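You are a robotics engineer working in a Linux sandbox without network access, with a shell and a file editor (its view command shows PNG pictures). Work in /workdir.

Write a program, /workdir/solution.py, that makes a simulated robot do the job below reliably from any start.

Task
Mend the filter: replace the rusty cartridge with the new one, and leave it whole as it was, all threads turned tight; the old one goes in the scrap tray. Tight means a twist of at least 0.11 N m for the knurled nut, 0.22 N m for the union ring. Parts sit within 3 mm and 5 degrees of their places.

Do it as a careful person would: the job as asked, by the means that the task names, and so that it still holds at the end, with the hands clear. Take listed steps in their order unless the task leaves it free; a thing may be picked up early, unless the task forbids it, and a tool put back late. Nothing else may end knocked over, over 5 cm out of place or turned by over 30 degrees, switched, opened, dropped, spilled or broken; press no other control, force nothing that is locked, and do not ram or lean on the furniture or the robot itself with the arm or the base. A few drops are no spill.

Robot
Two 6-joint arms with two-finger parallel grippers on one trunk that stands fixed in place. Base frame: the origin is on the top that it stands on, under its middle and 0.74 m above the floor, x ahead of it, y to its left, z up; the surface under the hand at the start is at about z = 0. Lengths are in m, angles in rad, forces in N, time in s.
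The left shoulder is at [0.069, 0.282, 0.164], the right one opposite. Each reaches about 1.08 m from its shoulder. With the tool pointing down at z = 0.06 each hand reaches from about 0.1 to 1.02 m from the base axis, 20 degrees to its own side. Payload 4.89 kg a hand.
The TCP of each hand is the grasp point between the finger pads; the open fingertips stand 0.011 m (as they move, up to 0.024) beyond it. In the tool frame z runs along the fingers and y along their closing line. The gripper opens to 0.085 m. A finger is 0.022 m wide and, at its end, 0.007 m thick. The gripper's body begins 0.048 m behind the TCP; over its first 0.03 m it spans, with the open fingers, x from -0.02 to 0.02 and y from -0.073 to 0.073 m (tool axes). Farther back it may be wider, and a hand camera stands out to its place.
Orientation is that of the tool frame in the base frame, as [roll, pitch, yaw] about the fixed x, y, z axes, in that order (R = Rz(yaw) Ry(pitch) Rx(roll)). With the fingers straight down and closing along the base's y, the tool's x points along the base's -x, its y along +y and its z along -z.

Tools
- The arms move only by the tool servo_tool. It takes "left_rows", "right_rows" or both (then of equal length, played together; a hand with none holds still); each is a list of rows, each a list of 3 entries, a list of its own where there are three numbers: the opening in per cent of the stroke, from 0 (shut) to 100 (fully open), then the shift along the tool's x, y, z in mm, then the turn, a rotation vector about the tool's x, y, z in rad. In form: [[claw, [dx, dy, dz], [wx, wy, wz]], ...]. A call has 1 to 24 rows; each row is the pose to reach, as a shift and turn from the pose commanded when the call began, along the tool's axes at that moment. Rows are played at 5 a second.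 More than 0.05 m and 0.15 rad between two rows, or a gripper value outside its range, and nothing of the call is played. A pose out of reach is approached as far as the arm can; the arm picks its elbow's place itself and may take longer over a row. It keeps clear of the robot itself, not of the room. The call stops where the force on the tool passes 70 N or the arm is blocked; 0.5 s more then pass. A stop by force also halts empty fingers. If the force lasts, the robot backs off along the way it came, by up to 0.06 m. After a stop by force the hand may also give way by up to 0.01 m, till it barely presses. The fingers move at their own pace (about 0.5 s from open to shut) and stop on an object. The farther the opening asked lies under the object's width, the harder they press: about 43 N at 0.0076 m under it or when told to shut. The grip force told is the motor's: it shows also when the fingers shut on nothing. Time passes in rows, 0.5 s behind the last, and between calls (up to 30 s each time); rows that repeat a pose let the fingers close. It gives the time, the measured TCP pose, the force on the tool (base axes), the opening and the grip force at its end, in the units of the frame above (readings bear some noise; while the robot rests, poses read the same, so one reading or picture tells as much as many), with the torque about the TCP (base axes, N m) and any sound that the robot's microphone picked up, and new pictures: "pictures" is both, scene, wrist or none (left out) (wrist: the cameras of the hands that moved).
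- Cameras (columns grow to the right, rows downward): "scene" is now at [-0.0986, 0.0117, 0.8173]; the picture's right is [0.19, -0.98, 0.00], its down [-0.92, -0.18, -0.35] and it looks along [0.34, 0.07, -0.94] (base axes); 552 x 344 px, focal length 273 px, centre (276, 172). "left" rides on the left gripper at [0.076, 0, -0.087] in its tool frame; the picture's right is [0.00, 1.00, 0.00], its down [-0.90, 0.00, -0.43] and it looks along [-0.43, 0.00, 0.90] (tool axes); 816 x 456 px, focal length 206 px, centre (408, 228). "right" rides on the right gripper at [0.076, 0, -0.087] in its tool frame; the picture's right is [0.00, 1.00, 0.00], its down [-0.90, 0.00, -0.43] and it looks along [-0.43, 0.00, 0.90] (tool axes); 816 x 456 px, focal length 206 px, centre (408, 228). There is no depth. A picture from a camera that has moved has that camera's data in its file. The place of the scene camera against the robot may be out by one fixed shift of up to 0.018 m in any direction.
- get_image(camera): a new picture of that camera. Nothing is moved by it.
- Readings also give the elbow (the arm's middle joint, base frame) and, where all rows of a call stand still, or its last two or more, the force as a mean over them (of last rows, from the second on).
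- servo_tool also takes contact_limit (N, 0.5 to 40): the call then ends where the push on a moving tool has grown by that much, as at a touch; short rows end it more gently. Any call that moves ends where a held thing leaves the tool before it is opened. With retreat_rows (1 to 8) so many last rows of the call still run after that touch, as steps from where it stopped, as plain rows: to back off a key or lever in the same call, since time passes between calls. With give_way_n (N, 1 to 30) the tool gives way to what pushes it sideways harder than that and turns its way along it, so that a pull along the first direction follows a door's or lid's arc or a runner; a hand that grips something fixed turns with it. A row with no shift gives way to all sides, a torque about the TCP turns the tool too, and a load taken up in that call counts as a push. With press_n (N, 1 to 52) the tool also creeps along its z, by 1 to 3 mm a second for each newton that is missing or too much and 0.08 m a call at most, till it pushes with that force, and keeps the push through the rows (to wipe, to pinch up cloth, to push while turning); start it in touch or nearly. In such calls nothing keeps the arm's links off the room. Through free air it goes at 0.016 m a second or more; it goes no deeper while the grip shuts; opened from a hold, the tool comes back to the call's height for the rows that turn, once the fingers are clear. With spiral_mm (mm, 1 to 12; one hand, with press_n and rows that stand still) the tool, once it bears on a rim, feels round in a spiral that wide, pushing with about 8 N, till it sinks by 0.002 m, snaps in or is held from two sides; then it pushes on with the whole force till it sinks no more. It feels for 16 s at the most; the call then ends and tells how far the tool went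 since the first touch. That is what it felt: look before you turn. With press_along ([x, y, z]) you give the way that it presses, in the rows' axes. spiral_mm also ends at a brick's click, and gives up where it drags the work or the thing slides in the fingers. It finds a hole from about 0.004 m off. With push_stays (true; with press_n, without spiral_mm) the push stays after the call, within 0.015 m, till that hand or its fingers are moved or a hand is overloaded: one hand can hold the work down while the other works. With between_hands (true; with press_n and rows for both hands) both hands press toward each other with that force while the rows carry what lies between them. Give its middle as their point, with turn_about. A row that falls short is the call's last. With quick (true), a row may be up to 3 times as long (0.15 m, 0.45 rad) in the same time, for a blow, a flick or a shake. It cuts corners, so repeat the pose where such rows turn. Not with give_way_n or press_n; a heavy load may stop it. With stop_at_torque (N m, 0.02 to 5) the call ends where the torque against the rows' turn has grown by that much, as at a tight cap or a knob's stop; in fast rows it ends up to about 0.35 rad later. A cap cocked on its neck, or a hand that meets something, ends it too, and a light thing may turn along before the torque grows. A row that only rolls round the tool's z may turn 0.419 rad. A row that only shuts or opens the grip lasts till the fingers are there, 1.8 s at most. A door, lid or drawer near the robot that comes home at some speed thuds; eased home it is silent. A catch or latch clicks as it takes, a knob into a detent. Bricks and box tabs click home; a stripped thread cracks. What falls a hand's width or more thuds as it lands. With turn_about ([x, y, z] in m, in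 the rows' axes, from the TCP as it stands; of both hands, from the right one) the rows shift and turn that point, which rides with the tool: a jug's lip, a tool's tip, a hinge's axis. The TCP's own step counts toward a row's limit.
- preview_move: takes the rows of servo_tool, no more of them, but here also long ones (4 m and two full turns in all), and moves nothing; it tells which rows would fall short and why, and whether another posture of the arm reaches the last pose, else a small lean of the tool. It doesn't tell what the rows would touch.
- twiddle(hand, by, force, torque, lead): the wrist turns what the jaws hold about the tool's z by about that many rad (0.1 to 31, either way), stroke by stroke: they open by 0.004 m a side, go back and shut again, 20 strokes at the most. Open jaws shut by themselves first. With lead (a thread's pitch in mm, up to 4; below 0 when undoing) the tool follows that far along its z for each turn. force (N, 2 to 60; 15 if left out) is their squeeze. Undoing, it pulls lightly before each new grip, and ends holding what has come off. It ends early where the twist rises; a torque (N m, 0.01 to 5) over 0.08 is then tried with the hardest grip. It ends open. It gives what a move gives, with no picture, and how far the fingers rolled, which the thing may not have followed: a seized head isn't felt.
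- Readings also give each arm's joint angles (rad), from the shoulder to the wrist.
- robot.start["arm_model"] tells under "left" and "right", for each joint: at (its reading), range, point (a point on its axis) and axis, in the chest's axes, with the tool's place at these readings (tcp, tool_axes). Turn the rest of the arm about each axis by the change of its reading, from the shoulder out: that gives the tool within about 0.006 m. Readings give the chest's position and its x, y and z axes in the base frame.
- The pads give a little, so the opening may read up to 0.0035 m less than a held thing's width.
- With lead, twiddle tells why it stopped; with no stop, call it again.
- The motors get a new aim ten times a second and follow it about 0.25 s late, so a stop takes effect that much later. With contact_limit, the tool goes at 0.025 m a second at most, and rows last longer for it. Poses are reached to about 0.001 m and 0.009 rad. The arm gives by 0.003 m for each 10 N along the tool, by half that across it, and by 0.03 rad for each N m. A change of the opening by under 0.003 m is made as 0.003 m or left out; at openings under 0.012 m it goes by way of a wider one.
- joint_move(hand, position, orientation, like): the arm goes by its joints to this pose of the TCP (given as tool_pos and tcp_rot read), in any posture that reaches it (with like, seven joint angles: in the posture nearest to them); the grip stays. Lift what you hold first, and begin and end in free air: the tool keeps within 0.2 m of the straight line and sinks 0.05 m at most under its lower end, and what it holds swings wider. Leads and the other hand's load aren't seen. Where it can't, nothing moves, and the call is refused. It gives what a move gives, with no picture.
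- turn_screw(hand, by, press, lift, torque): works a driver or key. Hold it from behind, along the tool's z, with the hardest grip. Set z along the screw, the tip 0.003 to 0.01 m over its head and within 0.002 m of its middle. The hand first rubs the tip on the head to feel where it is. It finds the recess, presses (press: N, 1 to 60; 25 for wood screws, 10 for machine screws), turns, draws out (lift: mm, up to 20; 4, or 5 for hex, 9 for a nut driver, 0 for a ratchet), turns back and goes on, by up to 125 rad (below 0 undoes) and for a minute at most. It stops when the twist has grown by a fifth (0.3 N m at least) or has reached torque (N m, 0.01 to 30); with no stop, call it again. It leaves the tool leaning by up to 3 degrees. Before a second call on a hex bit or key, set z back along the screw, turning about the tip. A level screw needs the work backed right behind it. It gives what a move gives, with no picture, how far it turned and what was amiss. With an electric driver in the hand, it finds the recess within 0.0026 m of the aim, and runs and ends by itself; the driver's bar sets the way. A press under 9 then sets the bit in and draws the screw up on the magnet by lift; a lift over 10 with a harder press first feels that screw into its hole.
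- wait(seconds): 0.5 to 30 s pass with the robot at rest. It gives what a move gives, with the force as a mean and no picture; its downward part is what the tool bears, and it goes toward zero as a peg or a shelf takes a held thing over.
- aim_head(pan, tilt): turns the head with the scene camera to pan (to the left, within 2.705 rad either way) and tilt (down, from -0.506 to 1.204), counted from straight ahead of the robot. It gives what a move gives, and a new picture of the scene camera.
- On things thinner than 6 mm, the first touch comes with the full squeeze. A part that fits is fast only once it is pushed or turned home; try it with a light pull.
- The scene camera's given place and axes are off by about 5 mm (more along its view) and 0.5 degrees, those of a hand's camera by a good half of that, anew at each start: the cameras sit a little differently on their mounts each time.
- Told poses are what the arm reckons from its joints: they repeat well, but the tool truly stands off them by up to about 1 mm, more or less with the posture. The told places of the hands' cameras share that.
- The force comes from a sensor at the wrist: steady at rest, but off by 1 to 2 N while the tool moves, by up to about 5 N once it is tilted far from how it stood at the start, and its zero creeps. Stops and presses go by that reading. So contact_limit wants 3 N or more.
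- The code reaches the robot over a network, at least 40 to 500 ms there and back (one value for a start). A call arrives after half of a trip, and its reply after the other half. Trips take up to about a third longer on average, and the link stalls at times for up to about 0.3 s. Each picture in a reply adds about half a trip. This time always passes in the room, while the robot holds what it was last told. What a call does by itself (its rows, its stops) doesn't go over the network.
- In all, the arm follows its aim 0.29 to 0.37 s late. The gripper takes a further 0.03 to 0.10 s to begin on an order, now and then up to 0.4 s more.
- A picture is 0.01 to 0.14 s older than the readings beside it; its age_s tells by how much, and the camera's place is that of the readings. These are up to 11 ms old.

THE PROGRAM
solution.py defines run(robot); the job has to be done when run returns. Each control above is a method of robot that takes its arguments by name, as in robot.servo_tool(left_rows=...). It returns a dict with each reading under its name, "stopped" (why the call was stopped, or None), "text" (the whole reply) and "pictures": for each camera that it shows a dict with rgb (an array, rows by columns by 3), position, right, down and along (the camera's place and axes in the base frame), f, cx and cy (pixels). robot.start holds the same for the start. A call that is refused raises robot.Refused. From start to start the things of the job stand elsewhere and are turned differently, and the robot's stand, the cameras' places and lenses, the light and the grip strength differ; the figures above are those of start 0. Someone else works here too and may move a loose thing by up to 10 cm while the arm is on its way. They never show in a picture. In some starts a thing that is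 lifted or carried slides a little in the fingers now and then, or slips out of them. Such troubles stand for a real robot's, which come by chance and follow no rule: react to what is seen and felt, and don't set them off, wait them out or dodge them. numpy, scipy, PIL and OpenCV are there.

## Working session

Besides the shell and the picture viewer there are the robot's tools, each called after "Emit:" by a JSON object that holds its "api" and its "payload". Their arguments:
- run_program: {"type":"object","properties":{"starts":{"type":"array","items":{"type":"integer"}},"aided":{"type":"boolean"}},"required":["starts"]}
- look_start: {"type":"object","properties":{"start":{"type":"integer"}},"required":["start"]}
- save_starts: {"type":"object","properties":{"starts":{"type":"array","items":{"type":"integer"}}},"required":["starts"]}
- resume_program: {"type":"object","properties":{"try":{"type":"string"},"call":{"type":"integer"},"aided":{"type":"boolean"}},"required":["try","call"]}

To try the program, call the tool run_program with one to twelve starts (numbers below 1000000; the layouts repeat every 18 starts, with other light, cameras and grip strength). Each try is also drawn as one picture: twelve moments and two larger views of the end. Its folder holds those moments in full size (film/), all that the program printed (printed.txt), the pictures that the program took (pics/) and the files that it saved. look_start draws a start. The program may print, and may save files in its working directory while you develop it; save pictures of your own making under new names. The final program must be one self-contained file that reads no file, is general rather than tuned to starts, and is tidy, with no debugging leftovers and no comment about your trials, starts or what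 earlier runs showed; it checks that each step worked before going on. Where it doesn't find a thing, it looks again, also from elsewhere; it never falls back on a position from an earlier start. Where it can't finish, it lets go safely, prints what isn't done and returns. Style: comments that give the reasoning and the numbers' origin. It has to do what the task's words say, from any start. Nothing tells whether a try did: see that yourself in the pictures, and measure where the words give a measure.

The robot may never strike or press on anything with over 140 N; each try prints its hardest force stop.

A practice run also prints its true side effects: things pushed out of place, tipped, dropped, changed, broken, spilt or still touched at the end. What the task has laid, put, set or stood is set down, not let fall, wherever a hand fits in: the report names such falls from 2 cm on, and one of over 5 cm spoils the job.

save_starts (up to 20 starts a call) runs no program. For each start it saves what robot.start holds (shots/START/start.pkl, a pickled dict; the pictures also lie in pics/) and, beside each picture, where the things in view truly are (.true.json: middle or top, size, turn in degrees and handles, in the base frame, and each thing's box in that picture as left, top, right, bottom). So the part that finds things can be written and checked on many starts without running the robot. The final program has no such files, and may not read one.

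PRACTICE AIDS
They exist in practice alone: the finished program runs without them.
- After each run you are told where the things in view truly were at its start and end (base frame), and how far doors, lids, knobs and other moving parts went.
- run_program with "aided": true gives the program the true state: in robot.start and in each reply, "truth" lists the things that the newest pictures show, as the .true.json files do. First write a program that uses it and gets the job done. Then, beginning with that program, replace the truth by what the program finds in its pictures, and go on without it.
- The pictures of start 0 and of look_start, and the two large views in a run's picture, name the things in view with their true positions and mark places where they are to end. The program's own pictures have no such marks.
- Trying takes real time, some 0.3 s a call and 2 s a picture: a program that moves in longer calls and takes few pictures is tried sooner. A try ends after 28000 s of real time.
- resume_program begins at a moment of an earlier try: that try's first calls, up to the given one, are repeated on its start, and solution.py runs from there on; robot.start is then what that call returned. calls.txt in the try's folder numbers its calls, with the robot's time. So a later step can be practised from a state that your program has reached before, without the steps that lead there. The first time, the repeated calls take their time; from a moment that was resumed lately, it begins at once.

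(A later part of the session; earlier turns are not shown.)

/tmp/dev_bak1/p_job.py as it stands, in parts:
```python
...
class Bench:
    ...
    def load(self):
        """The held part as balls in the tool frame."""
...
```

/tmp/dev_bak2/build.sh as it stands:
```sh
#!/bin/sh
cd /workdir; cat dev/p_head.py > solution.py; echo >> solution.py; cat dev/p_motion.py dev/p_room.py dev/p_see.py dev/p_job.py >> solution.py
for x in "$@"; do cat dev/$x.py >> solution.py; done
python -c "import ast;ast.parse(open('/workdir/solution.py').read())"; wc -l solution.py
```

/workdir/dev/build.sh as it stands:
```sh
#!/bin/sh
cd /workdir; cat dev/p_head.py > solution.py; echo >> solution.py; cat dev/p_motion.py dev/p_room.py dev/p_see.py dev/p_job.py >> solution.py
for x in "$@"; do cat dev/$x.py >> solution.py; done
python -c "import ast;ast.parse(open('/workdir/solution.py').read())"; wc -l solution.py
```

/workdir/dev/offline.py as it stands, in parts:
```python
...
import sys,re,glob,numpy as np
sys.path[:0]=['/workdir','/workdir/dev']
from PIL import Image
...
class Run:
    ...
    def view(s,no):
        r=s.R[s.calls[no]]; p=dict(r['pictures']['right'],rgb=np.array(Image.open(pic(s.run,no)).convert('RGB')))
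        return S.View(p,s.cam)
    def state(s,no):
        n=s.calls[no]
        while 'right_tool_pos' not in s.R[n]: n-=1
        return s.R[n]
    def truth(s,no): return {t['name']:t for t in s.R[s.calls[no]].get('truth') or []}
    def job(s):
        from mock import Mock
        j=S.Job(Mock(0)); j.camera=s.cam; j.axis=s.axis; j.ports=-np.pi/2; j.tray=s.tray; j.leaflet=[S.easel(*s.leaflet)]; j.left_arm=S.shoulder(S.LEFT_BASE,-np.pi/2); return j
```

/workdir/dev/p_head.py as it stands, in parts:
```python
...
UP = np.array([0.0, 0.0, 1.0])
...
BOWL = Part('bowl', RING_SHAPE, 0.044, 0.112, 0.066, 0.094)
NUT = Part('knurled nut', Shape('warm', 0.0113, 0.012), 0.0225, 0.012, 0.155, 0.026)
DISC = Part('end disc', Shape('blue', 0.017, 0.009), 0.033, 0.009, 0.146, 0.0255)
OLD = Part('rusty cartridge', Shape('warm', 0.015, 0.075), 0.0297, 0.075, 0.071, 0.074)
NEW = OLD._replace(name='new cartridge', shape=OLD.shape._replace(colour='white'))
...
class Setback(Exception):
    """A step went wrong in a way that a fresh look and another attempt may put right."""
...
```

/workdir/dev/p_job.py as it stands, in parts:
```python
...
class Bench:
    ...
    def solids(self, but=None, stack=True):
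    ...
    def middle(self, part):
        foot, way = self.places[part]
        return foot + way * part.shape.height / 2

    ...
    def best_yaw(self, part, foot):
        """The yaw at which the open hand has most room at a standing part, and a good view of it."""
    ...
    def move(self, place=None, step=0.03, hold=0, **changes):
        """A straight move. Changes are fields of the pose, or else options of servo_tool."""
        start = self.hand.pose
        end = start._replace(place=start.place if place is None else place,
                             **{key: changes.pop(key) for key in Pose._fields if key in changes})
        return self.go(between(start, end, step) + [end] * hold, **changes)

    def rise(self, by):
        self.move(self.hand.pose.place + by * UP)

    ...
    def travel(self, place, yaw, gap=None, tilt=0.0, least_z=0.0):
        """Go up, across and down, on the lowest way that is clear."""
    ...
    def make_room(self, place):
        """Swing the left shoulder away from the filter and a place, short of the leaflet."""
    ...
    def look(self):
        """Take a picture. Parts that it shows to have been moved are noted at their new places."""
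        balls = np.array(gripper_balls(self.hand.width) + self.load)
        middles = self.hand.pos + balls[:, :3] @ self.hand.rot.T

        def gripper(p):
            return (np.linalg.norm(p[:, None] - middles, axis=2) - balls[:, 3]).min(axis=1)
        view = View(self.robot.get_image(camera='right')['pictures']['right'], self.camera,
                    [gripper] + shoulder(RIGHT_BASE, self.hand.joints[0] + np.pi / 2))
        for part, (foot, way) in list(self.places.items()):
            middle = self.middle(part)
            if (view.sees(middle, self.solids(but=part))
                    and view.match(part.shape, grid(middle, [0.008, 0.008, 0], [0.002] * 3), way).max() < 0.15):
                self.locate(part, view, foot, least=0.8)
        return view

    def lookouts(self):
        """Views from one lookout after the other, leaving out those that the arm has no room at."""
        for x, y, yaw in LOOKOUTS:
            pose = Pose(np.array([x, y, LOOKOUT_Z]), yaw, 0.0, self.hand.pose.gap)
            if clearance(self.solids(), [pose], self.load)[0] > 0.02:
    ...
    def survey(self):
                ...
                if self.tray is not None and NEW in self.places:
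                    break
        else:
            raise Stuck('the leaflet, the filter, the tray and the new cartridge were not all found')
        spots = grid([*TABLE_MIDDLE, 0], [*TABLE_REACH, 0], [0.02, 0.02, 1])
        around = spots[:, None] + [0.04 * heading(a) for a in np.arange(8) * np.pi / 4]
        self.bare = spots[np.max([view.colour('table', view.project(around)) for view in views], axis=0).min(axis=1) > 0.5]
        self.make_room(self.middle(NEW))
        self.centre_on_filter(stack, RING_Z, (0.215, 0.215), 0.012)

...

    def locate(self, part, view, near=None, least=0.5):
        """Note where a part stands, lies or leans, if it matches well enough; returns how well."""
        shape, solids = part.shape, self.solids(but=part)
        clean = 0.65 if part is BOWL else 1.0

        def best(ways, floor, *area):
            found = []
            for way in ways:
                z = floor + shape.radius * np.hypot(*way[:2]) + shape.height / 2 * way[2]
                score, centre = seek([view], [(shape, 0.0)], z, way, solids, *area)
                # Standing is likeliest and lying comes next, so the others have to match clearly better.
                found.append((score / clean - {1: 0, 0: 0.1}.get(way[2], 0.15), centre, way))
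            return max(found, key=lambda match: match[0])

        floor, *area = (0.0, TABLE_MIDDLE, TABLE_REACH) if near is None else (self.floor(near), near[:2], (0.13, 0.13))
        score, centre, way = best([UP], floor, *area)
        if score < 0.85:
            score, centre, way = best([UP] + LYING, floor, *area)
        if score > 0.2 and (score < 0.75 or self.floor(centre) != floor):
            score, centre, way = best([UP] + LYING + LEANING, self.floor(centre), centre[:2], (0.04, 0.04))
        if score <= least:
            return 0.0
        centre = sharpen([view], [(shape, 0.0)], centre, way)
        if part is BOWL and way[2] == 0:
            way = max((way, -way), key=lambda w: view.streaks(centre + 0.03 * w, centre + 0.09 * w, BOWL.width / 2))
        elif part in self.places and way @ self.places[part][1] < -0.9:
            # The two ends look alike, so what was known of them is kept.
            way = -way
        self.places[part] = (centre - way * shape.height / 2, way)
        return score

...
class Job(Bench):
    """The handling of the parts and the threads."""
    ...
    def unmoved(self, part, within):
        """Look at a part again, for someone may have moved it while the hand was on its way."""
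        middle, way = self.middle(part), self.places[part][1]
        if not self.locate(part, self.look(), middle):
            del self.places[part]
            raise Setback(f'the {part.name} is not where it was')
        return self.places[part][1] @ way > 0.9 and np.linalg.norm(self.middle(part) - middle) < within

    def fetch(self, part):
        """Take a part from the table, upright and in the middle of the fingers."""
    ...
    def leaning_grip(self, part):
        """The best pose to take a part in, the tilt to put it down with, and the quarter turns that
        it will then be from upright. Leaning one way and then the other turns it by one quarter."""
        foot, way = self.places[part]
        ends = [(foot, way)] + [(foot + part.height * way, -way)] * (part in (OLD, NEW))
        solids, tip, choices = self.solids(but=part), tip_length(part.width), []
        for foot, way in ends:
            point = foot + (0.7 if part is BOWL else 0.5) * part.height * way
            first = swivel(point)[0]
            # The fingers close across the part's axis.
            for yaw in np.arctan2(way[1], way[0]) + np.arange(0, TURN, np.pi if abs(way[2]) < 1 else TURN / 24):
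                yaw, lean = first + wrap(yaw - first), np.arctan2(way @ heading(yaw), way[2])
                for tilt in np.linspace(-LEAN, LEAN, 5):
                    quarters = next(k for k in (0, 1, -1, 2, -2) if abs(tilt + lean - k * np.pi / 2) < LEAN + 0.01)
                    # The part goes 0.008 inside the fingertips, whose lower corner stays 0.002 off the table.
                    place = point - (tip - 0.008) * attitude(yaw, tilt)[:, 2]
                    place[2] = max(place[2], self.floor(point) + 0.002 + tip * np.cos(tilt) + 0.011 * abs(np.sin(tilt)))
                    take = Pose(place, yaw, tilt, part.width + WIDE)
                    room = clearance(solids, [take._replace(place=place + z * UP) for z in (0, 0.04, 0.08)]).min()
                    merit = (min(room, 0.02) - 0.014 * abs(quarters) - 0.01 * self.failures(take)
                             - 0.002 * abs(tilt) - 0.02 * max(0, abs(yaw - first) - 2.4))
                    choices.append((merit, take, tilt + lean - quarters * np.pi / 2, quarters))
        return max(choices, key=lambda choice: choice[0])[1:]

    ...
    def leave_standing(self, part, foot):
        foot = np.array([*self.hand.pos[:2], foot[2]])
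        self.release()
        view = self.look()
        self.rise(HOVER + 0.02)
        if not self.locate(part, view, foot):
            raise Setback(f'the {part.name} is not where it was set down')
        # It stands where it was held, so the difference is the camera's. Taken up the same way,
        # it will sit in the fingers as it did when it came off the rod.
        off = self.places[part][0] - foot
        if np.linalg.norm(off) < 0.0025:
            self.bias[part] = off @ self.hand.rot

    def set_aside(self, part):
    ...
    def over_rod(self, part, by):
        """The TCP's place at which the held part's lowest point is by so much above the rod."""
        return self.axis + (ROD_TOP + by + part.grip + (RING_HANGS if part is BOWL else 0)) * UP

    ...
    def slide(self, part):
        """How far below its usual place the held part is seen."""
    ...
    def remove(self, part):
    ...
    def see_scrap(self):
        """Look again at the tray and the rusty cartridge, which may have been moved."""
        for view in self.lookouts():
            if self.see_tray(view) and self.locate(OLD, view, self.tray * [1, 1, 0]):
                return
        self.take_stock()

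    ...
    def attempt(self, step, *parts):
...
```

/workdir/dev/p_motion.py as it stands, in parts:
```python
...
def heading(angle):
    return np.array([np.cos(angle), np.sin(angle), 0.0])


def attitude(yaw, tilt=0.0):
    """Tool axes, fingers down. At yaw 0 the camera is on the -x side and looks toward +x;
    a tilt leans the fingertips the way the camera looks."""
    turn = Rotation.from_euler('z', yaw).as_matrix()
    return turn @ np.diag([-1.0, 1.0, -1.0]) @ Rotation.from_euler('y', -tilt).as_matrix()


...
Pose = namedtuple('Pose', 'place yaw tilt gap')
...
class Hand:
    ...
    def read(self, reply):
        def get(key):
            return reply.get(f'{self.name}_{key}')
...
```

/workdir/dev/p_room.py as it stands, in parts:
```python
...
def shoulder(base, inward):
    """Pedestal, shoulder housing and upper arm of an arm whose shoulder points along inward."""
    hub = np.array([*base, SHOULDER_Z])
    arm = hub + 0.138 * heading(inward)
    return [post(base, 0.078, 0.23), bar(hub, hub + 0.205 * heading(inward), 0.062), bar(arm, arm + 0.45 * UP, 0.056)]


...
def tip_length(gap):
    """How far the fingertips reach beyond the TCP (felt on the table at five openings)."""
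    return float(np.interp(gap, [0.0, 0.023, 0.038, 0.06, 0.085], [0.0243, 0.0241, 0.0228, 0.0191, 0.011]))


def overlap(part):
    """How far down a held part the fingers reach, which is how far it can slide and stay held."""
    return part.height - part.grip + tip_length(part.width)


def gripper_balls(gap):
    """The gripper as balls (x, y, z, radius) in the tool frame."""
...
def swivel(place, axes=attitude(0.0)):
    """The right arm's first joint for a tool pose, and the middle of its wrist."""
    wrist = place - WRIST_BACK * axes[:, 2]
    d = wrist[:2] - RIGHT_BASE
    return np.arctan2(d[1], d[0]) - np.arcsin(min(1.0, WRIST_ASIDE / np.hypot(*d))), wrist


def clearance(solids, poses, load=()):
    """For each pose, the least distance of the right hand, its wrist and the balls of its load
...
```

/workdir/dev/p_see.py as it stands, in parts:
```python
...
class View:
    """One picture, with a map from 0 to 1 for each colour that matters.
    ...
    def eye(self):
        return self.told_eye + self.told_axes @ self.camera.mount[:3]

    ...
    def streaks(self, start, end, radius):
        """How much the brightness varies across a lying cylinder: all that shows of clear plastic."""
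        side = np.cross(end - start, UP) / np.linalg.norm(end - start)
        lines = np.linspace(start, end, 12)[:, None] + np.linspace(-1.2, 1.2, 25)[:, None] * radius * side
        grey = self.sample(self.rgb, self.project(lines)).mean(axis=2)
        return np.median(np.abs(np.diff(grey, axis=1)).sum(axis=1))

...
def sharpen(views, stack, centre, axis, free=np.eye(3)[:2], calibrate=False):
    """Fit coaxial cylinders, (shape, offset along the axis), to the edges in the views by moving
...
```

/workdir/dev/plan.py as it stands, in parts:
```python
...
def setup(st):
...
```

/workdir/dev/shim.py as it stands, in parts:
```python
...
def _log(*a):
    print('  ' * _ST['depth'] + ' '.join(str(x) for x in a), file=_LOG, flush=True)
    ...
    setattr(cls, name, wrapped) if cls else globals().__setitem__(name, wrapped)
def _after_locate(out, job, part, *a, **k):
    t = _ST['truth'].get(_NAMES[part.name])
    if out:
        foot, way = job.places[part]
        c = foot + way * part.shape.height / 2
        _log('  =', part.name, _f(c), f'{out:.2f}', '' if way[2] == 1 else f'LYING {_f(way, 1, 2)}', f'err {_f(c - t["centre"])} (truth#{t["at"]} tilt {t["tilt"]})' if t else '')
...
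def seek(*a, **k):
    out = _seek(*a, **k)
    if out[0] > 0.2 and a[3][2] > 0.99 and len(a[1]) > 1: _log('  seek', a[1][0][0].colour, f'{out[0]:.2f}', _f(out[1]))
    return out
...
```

View /workdir/m0.png

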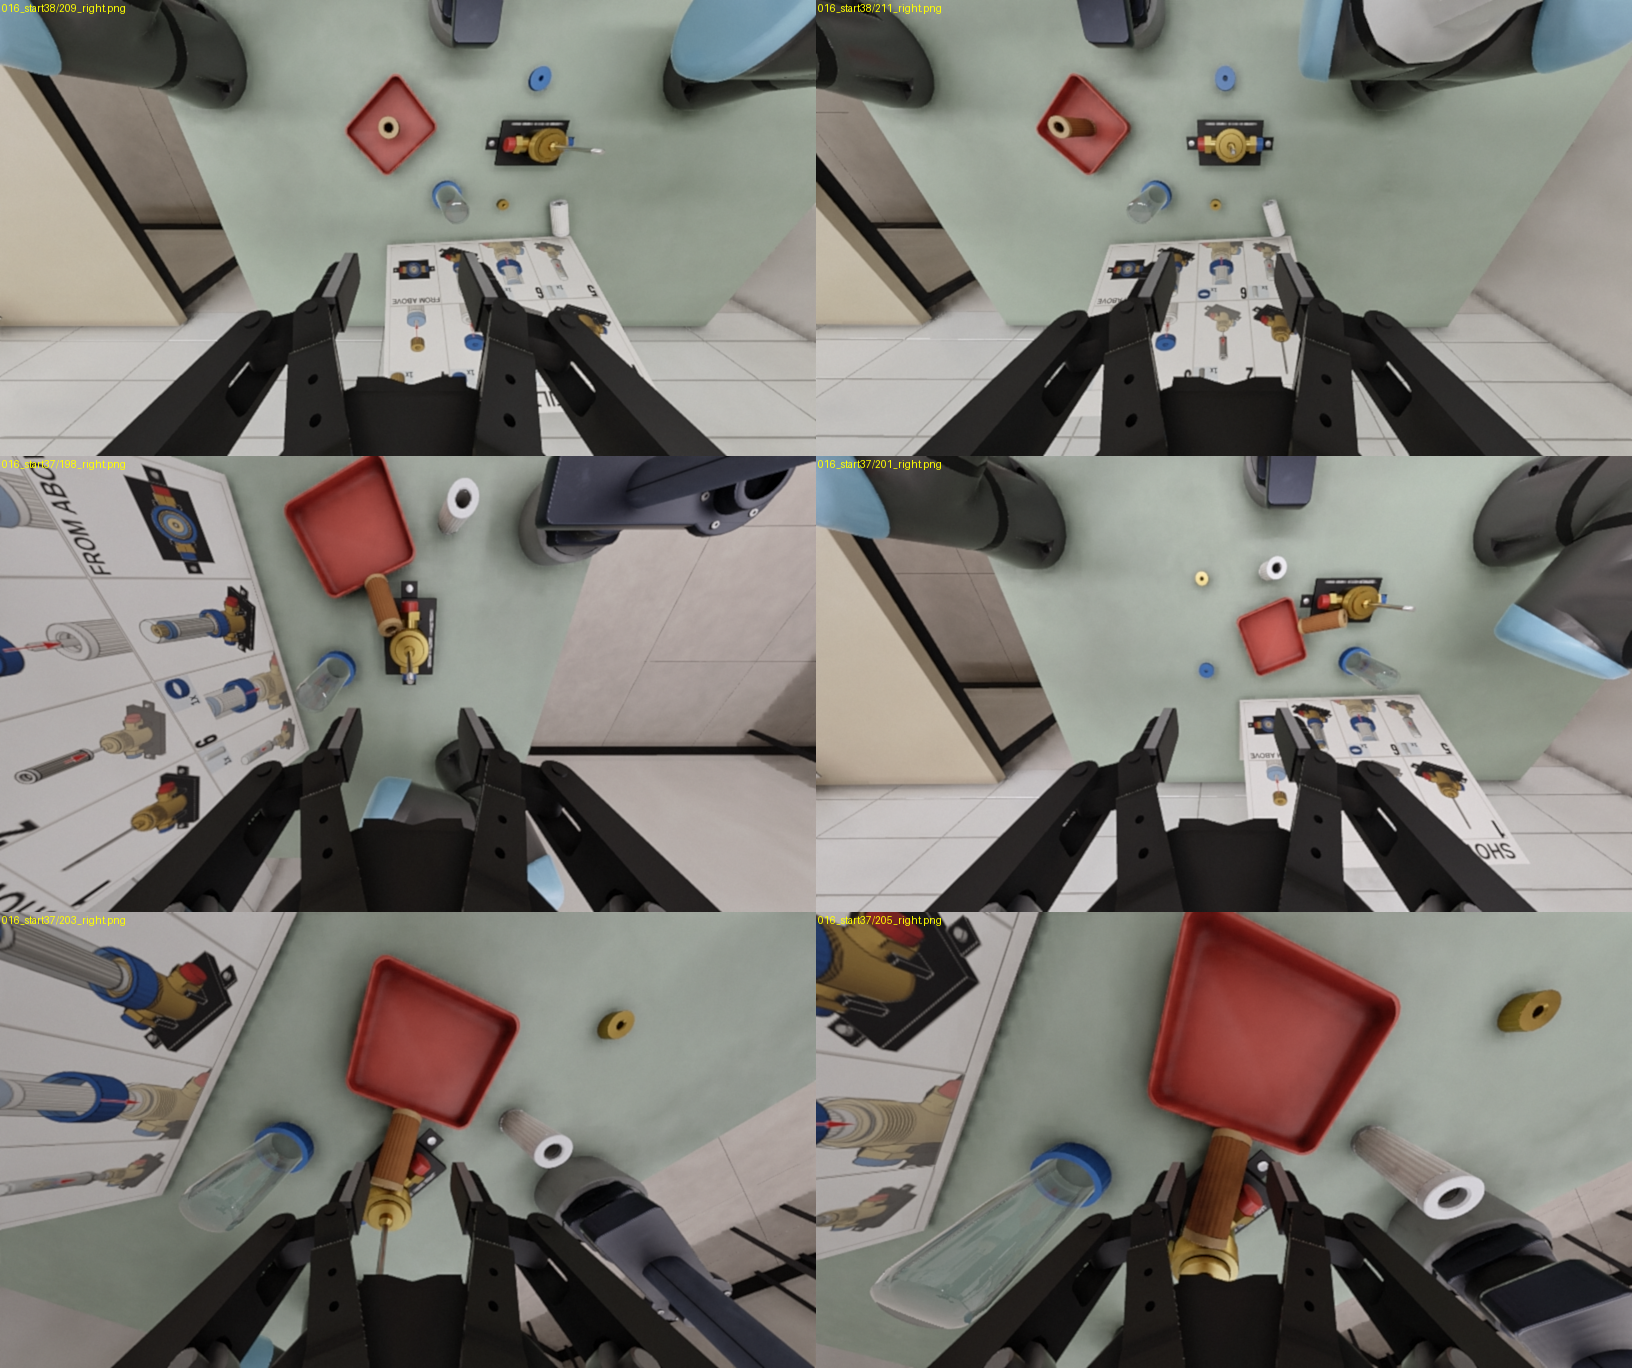

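```bash
cd /workdir && cat > dev/edit.py <<'E'
import re
class F:
    def __init__(s,p): s.p='/workdir/dev/'+p; s.s=open(s.p).read()
    def sub(s,old,new,cnt=1):
        assert s.s.count(old)==cnt or (cnt==0 and old in s.s),(s.s.count(old),old)
        s.s=s.s.replace(old,new)
    def func(s,name,new):
        m=re.search(r'^    def '+name+r'\(.*?(?=^    def |^    @|^    # -- |^\n\nclass |^\n\ndef |\Z)',s.s,flags=re.S|re.M)
        assert m,name
        tail=m.group(0)[len(m.group(0).rstrip('\n')):]
        s.s=s.s[:m.start()]+(new.strip('\n')+tail if new else '')+s.s[m.end():]
    def save(s): open(s.p,'w').write(s.s)
E
python - <<'E'
import sys; sys.path.insert(0,'/workdir/dev')
from edit import F
f=F('p_job.py')
f.func('centre_on_filter','''
    def look_round(self, place, heights):
        """Views of a place from up to four sides, by rolling the hand above it."""
        views = []
        for k, yaw in enumerate(swivel(place)[0] + np.array([-0.75, -0.25, 0.25, 0.75]) * np.pi):
            pose = Pose(np.array([*place[:2], heights[k % 2]]), yaw, 0.0, 0.06)
            if clearance(self.solids(stack=False), [pose])[0] > 0.01:
                self.travel(pose.place, yaw, pose.gap)
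                views.append(self.look())
        return views

    def centre_on_filter(self, stack, z, heights, reach):
        """The camera's errors turn with the hand and the filter doesn't, which tells them apart."""
        views = self.look_round(self.axis, heights)
        score, centre = seek(views, stack, z, UP, [], self.axis[:2], (reach, reach)) if len(views) > 1 else (0, None)
        if score < 0.2:
            raise Setback('the filter is not seen well from above')
        self.axis = sharpen(views, stack, centre, UP, calibrate=True) * [1, 1, 0]
''')
f.sub("def locate(self, part, view, near=None, least=0.5):","def locate(self, part, *views, near=None, least=0.5):")
f.sub("score, centre = seek([view], [(shape, 0.0)], z, way, solids, *area)","score, centre = seek(views, [(shape, 0.0)], z, way, solids, *area)")
f.sub("""        centre = sharpen([view], [(shape, 0.0)], centre, way)
        if part is BOWL and way[2] == 0:
            way = max((way, -way), key=lambda w: view.streaks(centre + 0.03 * w, centre + 0.09 * w, BOWL.width / 2))
""","""        # What leans may rest on anything, so its height is fitted too.
        centre = sharpen(views, [(shape, 0.0)], centre, way, np.eye(3)[:3 if 0 < way[2] < 1 < len(views) else 2])
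        if part is BOWL and way[2] == 0:
            way = max((way, -way), key=lambda w: sum(view.streaks(centre + 0.03 * w, centre + 0.09 * w, BOWL.width / 2)
                                                     for view in views))
""")
f.sub("self.locate(part, view, foot, least=0.8)","self.locate(part, view, near=middle, least=0.8)")
f.sub("self.locate(part, self.look(), middle)","self.locate(part, self.look(), near=middle)")
f.sub("self.locate(part, view, foot)","self.locate(part, view, near=foot)")
f.sub("self.locate(OLD, view, self.tray * [1, 1, 0])","self.locate(OLD, view, near=self.tray * [1, 1, 0])")
f.sub("""        middle = self.middle(part)
        self.make_room(middle)
        take, tilt, quarters = self.leaning_grip(part)
        self.tried.append(take)
        self.travel(take.place + 0.08 * UP, take.yaw, take.gap, take.tilt)
        if not self.unmoved(part, 0.012):
            self.tried.pop()
            return
        self.move(take.place + (self.middle(part) - middle) * [1, 1, 0], step=0.01, contact_limit=5)
""","""        self.make_room(self.middle(part))
        # From one side alone, leaning can't be told from lying farther off.
        views = self.look_round(self.middle(part), (0.22, 0.22))
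        if views:
            self.locate(part, *views, near=self.middle(part), least=0.3)
        take, tilt, quarters = self.leaning_grip(part)
        self.tried.append(take)
        self.travel(take.place + 0.08 * UP, take.yaw, take.gap, take.tilt)
        self.move(take.place, step=0.01, contact_limit=5)
""")
f.sub("""                    # The part goes 0.008 inside the fingertips, whose lower corner stays 0.002 off the table.
                    place = point - (tip - 0.008) * attitude(yaw, tilt)[:, 2]
""","""                    # The lower corner of the fingertips stays 0.002 off the table.
                    place = point - (tip - depth) * attitude(yaw, tilt)[:, 2]
""")
f.sub("""        solids, tip, choices = self.solids(but=part), tip_length(part.width), []
""","""        solids, tip, choices = self.solids(but=part), tip_length(part.width), []
        depth = 0.008 if part in (NUT, DISC) else 0.015
""")
f.save()
f=F('shim.py')
f.sub("def _after_locate(out, job, part, *a, **k):","def _after_locate(out, job, part, *a, **k):")
f.save()
f=F('offline.py')
f.sub("        return S.View(p,s.cam)","""        st=s.state(no); balls=np.array(S.gripper_balls(st['right_grip_width']))
        mid=np.array(st['right_tool_pos'])+balls[:,:3]@S.Rotation.from_euler('xyz',st['right_tcp_rot']).as_matrix().T
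        return S.View(p,s.cam,[lambda q:(np.linalg.norm(q[:,None]-mid,axis=2)-balls[:,3]).min(axis=1)]+S.shoulder(S.RIGHT_BASE,st['right_joint angles'][0]+np.pi/2))""")
f.save()
E
dev/build.sh; grep -n "locate(" dev/p_job.py | cut -c1-140
cat > /tmp/t2.py <<'E'
import sys,time; sys.path.insert(0,'/workdir/dev')
from offline import *
np.set_printoptions(precision=2,suppress=True)
for run,part,name,sets in [('016_start37',S.OLD,'rusty cartridge',[(21,22),(21,23),(22,23),(21,22,23)]),('016_start38',S.NEW,'new cartridge',[(24,),(25,),(28,),(24,25),(26,27),(25,26,27)])]:
    r=Run(run); j=r.job(); j.seated=[]
    for nos in sets:
        t=r.truth(nos[0]).get(name); vs=[r.view(no) for no in nos]; j.places={}
        c=time.process_time(); sc=j.locate(part,*vs,near=np.array(t['centre']) if len(nos)>1 else None); c=time.process_time()-c
        print(run,nos,f'{sc:.2f} cpu{c:.1f}',*( (1000*j.middle(part),j.places[part][1]) if sc else ()),'truth',t and (t['centre'],t['tilt']))
E
python /tmp/t2.py
```

```text
1316 solution.py
154:                self.locate(part, view, near=middle, least=0.8)
186:                        self.locate(NEW, seen)
228:    def locate(self, part, *views, near=None, least=0.5):
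278:                scores[part] = self.locate(part, view, least=scores[part]) or scores[part]
317:        if not self.locate(part, self.look(), near=middle):
378:            self.locate(part, *views, near=self.middle(part), least=0.3)
413:        if not self.locate(part, view, near=foot):
722:            if self.see_tray(view) and self.locate(OLD, view, near=self.tray * [1, 1, 0]):
016_start37 (21, 22) 0.58 cpu1.9 [227.31 101.09  23.  ] [-0.26  0.97  0.  ] truth ([0.224, 0.097, 0.044], 50)
016_start37 (21, 23) 0.52 cpu1.5 [226.11  89.55  54.65] [-0.25  0.43  0.87] truth ([0.224, 0.097, 0.044], 50)
016_start37 (22, 23) 0.53 cpu1.5 [223.45  95.95  46.14] [-0.38  0.66  0.64] truth ([0.224, 0.097, 0.044], 50)
016_start37 (21, 22, 23) 0.53 cpu2.3 [223.28  95.89  46.22] [-0.38  0.66  0.64] truth ([0.224, 0.097, 0.044], 50)
016_start38 (24,) 0.66 cpu2.3 [336.23 239.81  26.92] [-0.81 -0.47  0.34] truth ([0.338, 0.246, 0.015], 90)
016_start38 (25,) 0.73 cpu1.9 [326.53 239.77  37.5 ] [0. 0. 1.] truth ([0.338, 0.246, 0.015], 90)
016_start38 (28,) 0.67 cpu2.2 [334.68 239.08  26.92] [-0.81 -0.47  0.34] truth ([0.338, 0.246, 0.015], 90)
016_start38 (24, 25) 0.65 cpu1.5 [346.14 249.15  15.  ] [0.97 0.26 0.  ] truth ([0.338, 0.246, 0.015], 90)
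016_start38 (26, 27) 0.67 cpu1.9 [340.67 247.08  15.  ] [0.97 0.26 0.  ] truth ([0.338, 0.246, 0.015], 90)
016_start38 (25, 26, 27) 0.68 cpu2.8 [340.75 247.13  15.  ] [0.97 0.26 0.  ] truth ([0.338, 0.246, 0.015], 90)
```

```bash
cd /workdir && python - <<'E'
import sys; sys.path.insert(0,'/workdir/dev')
from edit import F
f=F('p_job.py')
f.sub("""                # Standing is likeliest and lying comes next, so the others have to match clearly better.
                found.append((score / clean - {1: 0, 0: 0.1}.get(way[2], 0.15), centre, way))
""","""                # Standing is likeliest and lying comes next; the fewer the views, the more that counts.
                found.append((score / clean - {1: 0, 0: 0.1}.get(way[2], 0.15) / len(views), centre, way))
""")
f.save()
E
cat > dev/mkdrop.py <<'E'
import json,sys
# mkdrop.py "{layout: part}" limit seed -> dev/droptest.py : drops one part over and over, to test the recovery
tab={}
for st in range(18):
    T={t['name']:t for t in json.load(open(f'/workdir/shots/{st}/pics/000_scene.true.json'))['things']}
    tab[st]=T['new cartridge']['centre'][:2]
open('/workdir/dev/droptest.py','w').write(f'''
_TAB, _PLAN, _LIMIT, _SEED = {tab}, {sys.argv[1]}, {sys.argv[2]}, {sys.argv[3]}
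def _run(robot):
    c = [t for t in robot.start['truth'] if t['name'] == 'new cartridge'][0]['centre'][:2]
    layout = min(_TAB, key=lambda k: np.hypot(_TAB[k][0] - c[0], _TAB[k][1] - c[1]))
    mode = _PLAN[layout]; rng = np.random.default_rng(layout + 100 * _SEED)
    part = dict(new=NEW, bowl=BOWL, nut=NUT, flip=NUT, disc=DISC, rusty=OLD)[mode]
    job = Job(robot); globals()['print'] = lambda *a, **k: _print(*a, **k) if k else (_log('>>', *a), _ST.setdefault('sb', []).append(f'#{{_ST["n"]}} ' + str(a[0])[9:60]))
    job.attempt(job.survey)
    for p in (BOWL, NUT, DISC, OLD)[:dict(new=0, bowl=1, nut=2, flip=2, disc=3, rusty=4)[mode]]: job.attempt(job.remove, p)
    def true():
        t = _ST['truth']['filter bowl' if part is BOWL else _NAMES[part.name]]
        return f'{{_f(t["centre"], d=0)}} tilt {{t["tilt"]}}' + (f' ring {{_f(_ST["truth"]["union ring"]["centre"], d=0)}} {{_ST["truth"]["union ring"]["tilt"]}}' if part is BOWL else '')
    def take():
        if part in job.seated: job.remove(part)
        job.fetch(part); job.slide(part)
    try:
        if mode == 'flip':
            job.places[NUT] = (job.places[NUT][0] + NUT.height * UP, -UP)
            job.attempt(take); _print('flipped', _ST['n'], true(), _ST.pop('sb', ''))
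            job.rise(0.03); job.set_aside(NUT)
            job.attempt(job.install, NUT); _print('installed', _ST['n'], true(), _ST.pop('sb', ''))
            return
        job.attempt(take); t0 = _ST['t']
        while _ST['t'] < t0 + _LIMIT:
            job.rise(0.03)
            go, frac = job.go, rng.uniform(0.2, 0.95)
            def drop(poses, **o):
                k = int(frac * len(poses)); _log('INJECT drop at row', k, _f(poses[k].place))
                poses = [p._replace(gap=part.width + 0.02) if k <= i <= k + 1 else p for i, p in enumerate(poses[:k + 2])]
                return go(poses + [poses[-1]] * 3 + [poses[-1]._replace(gap=part.width - 0.01)] * 2, **o)
            job.go = drop
            try: job.travel(job.over_rod(part, 0.012 + overlap(part)), job.best_yaw(part, job.axis + part.seat * UP)[0])
            except Setback: pass
            del job.go
            n, t = _ST['n'], _ST['t']
            job.attempt(job.recover); fell = true()
            job.attempt(take)
            _print(f'#{{n}} {{mode}} fell', fell, f'-> {{_ST["t"] - t:.0f}}s', true()[-9:], _ST.pop('sb', ''))
        job.rise(0.03); job.set_aside(part)
    except Stuck as e:
        _print(f'#{{_ST["n"]}} STUCK', e, true(), _ST.pop('sb', ''))
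''')
E
python dev/mkdrop.py "{0:'new',1:'new',2:'new',3:'new',4:'bowl',5:'bowl',6:'bowl',7:'flip',8:'nut',9:'disc',10:'rusty',11:'rusty'}" 260 1 && dev/build.sh shim droptest
python - <<'E'
import sys; sys.path[:0]=['/workdir','/workdir/dev']
import os; os.chdir('/tmp')
from plan import *
np.set_printoptions(precision=3,suppress=True)
import time
j,m=None,None
S.Job.make_room.__defaults__=(np.array([.2,0,0]),)
j,m=setup(2); 
for part,foot,way in [(S.NEW,[.30,.236,.015],S.heading(.26)),(S.NUT,[.25,0,.012],-S.UP),(S.NUT,[.25,0,.0113],S.heading(1)),(S.BOWL,[.25,0,.029],S.heading(-2)),(S.DISC,[*(j.axis[:2]+[.05,0]),0],S.UP),(S.OLD,[.24,.07,.02],np.array([-.38,.66,.64]))]:
    j.places={part:(np.array(foot),way)}; c=time.process_time(); print(part.name,j.leaning_grip(part),f'{time.process_time()-c:.2f}')
E
```

```text
1487 solution.py
new cartridge (Pose(place=array([0.336, 0.246, 0.026]), yaw=np.float64(0.2600000000000001), tilt=np.float64(0.0), gap=0.051699999999999996), np.float64(0.0), 1) 0.03
knurled nut (Pose(place=array([ 0.253, -0.011,  0.027]), yaw=np.float64(-1.3089969389957474), tilt=np.float64(-0.7853981633974483), gap=0.0445), np.float64(0.7853981633974483), 1) 0.20
knurled nut (Pose(place=array([0.259, 0.015, 0.027]), yaw=np.float64(1.0), tilt=np.float64(-0.7853981633974483), gap=0.0445), np.float64(0.7853981633974483), 0) 0.02
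bowl (Pose(place=array([ 0.216, -0.074,  0.035]), yaw=np.float64(1.1415926535897931), tilt=np.float64(0.39269908169872414), gap=0.066), np.float64(0.39269908169872414), -1) 0.02
end disc (Pose(place=array([0.246, 0.15 , 0.028]), yaw=np.float64(3.141592653589793), tilt=np.float64(0.39269908169872414), gap=0.055), np.float64(0.39269908169872414), 0) 0.20
rusty cartridge (Pose(place=array([0.226, 0.095, 0.053]), yaw=np.float64(2.0931997585114255), tilt=np.float64(0.0), gap=0.051699999999999996), np.float64(-0.6988715426302355), 1) 0.03
```

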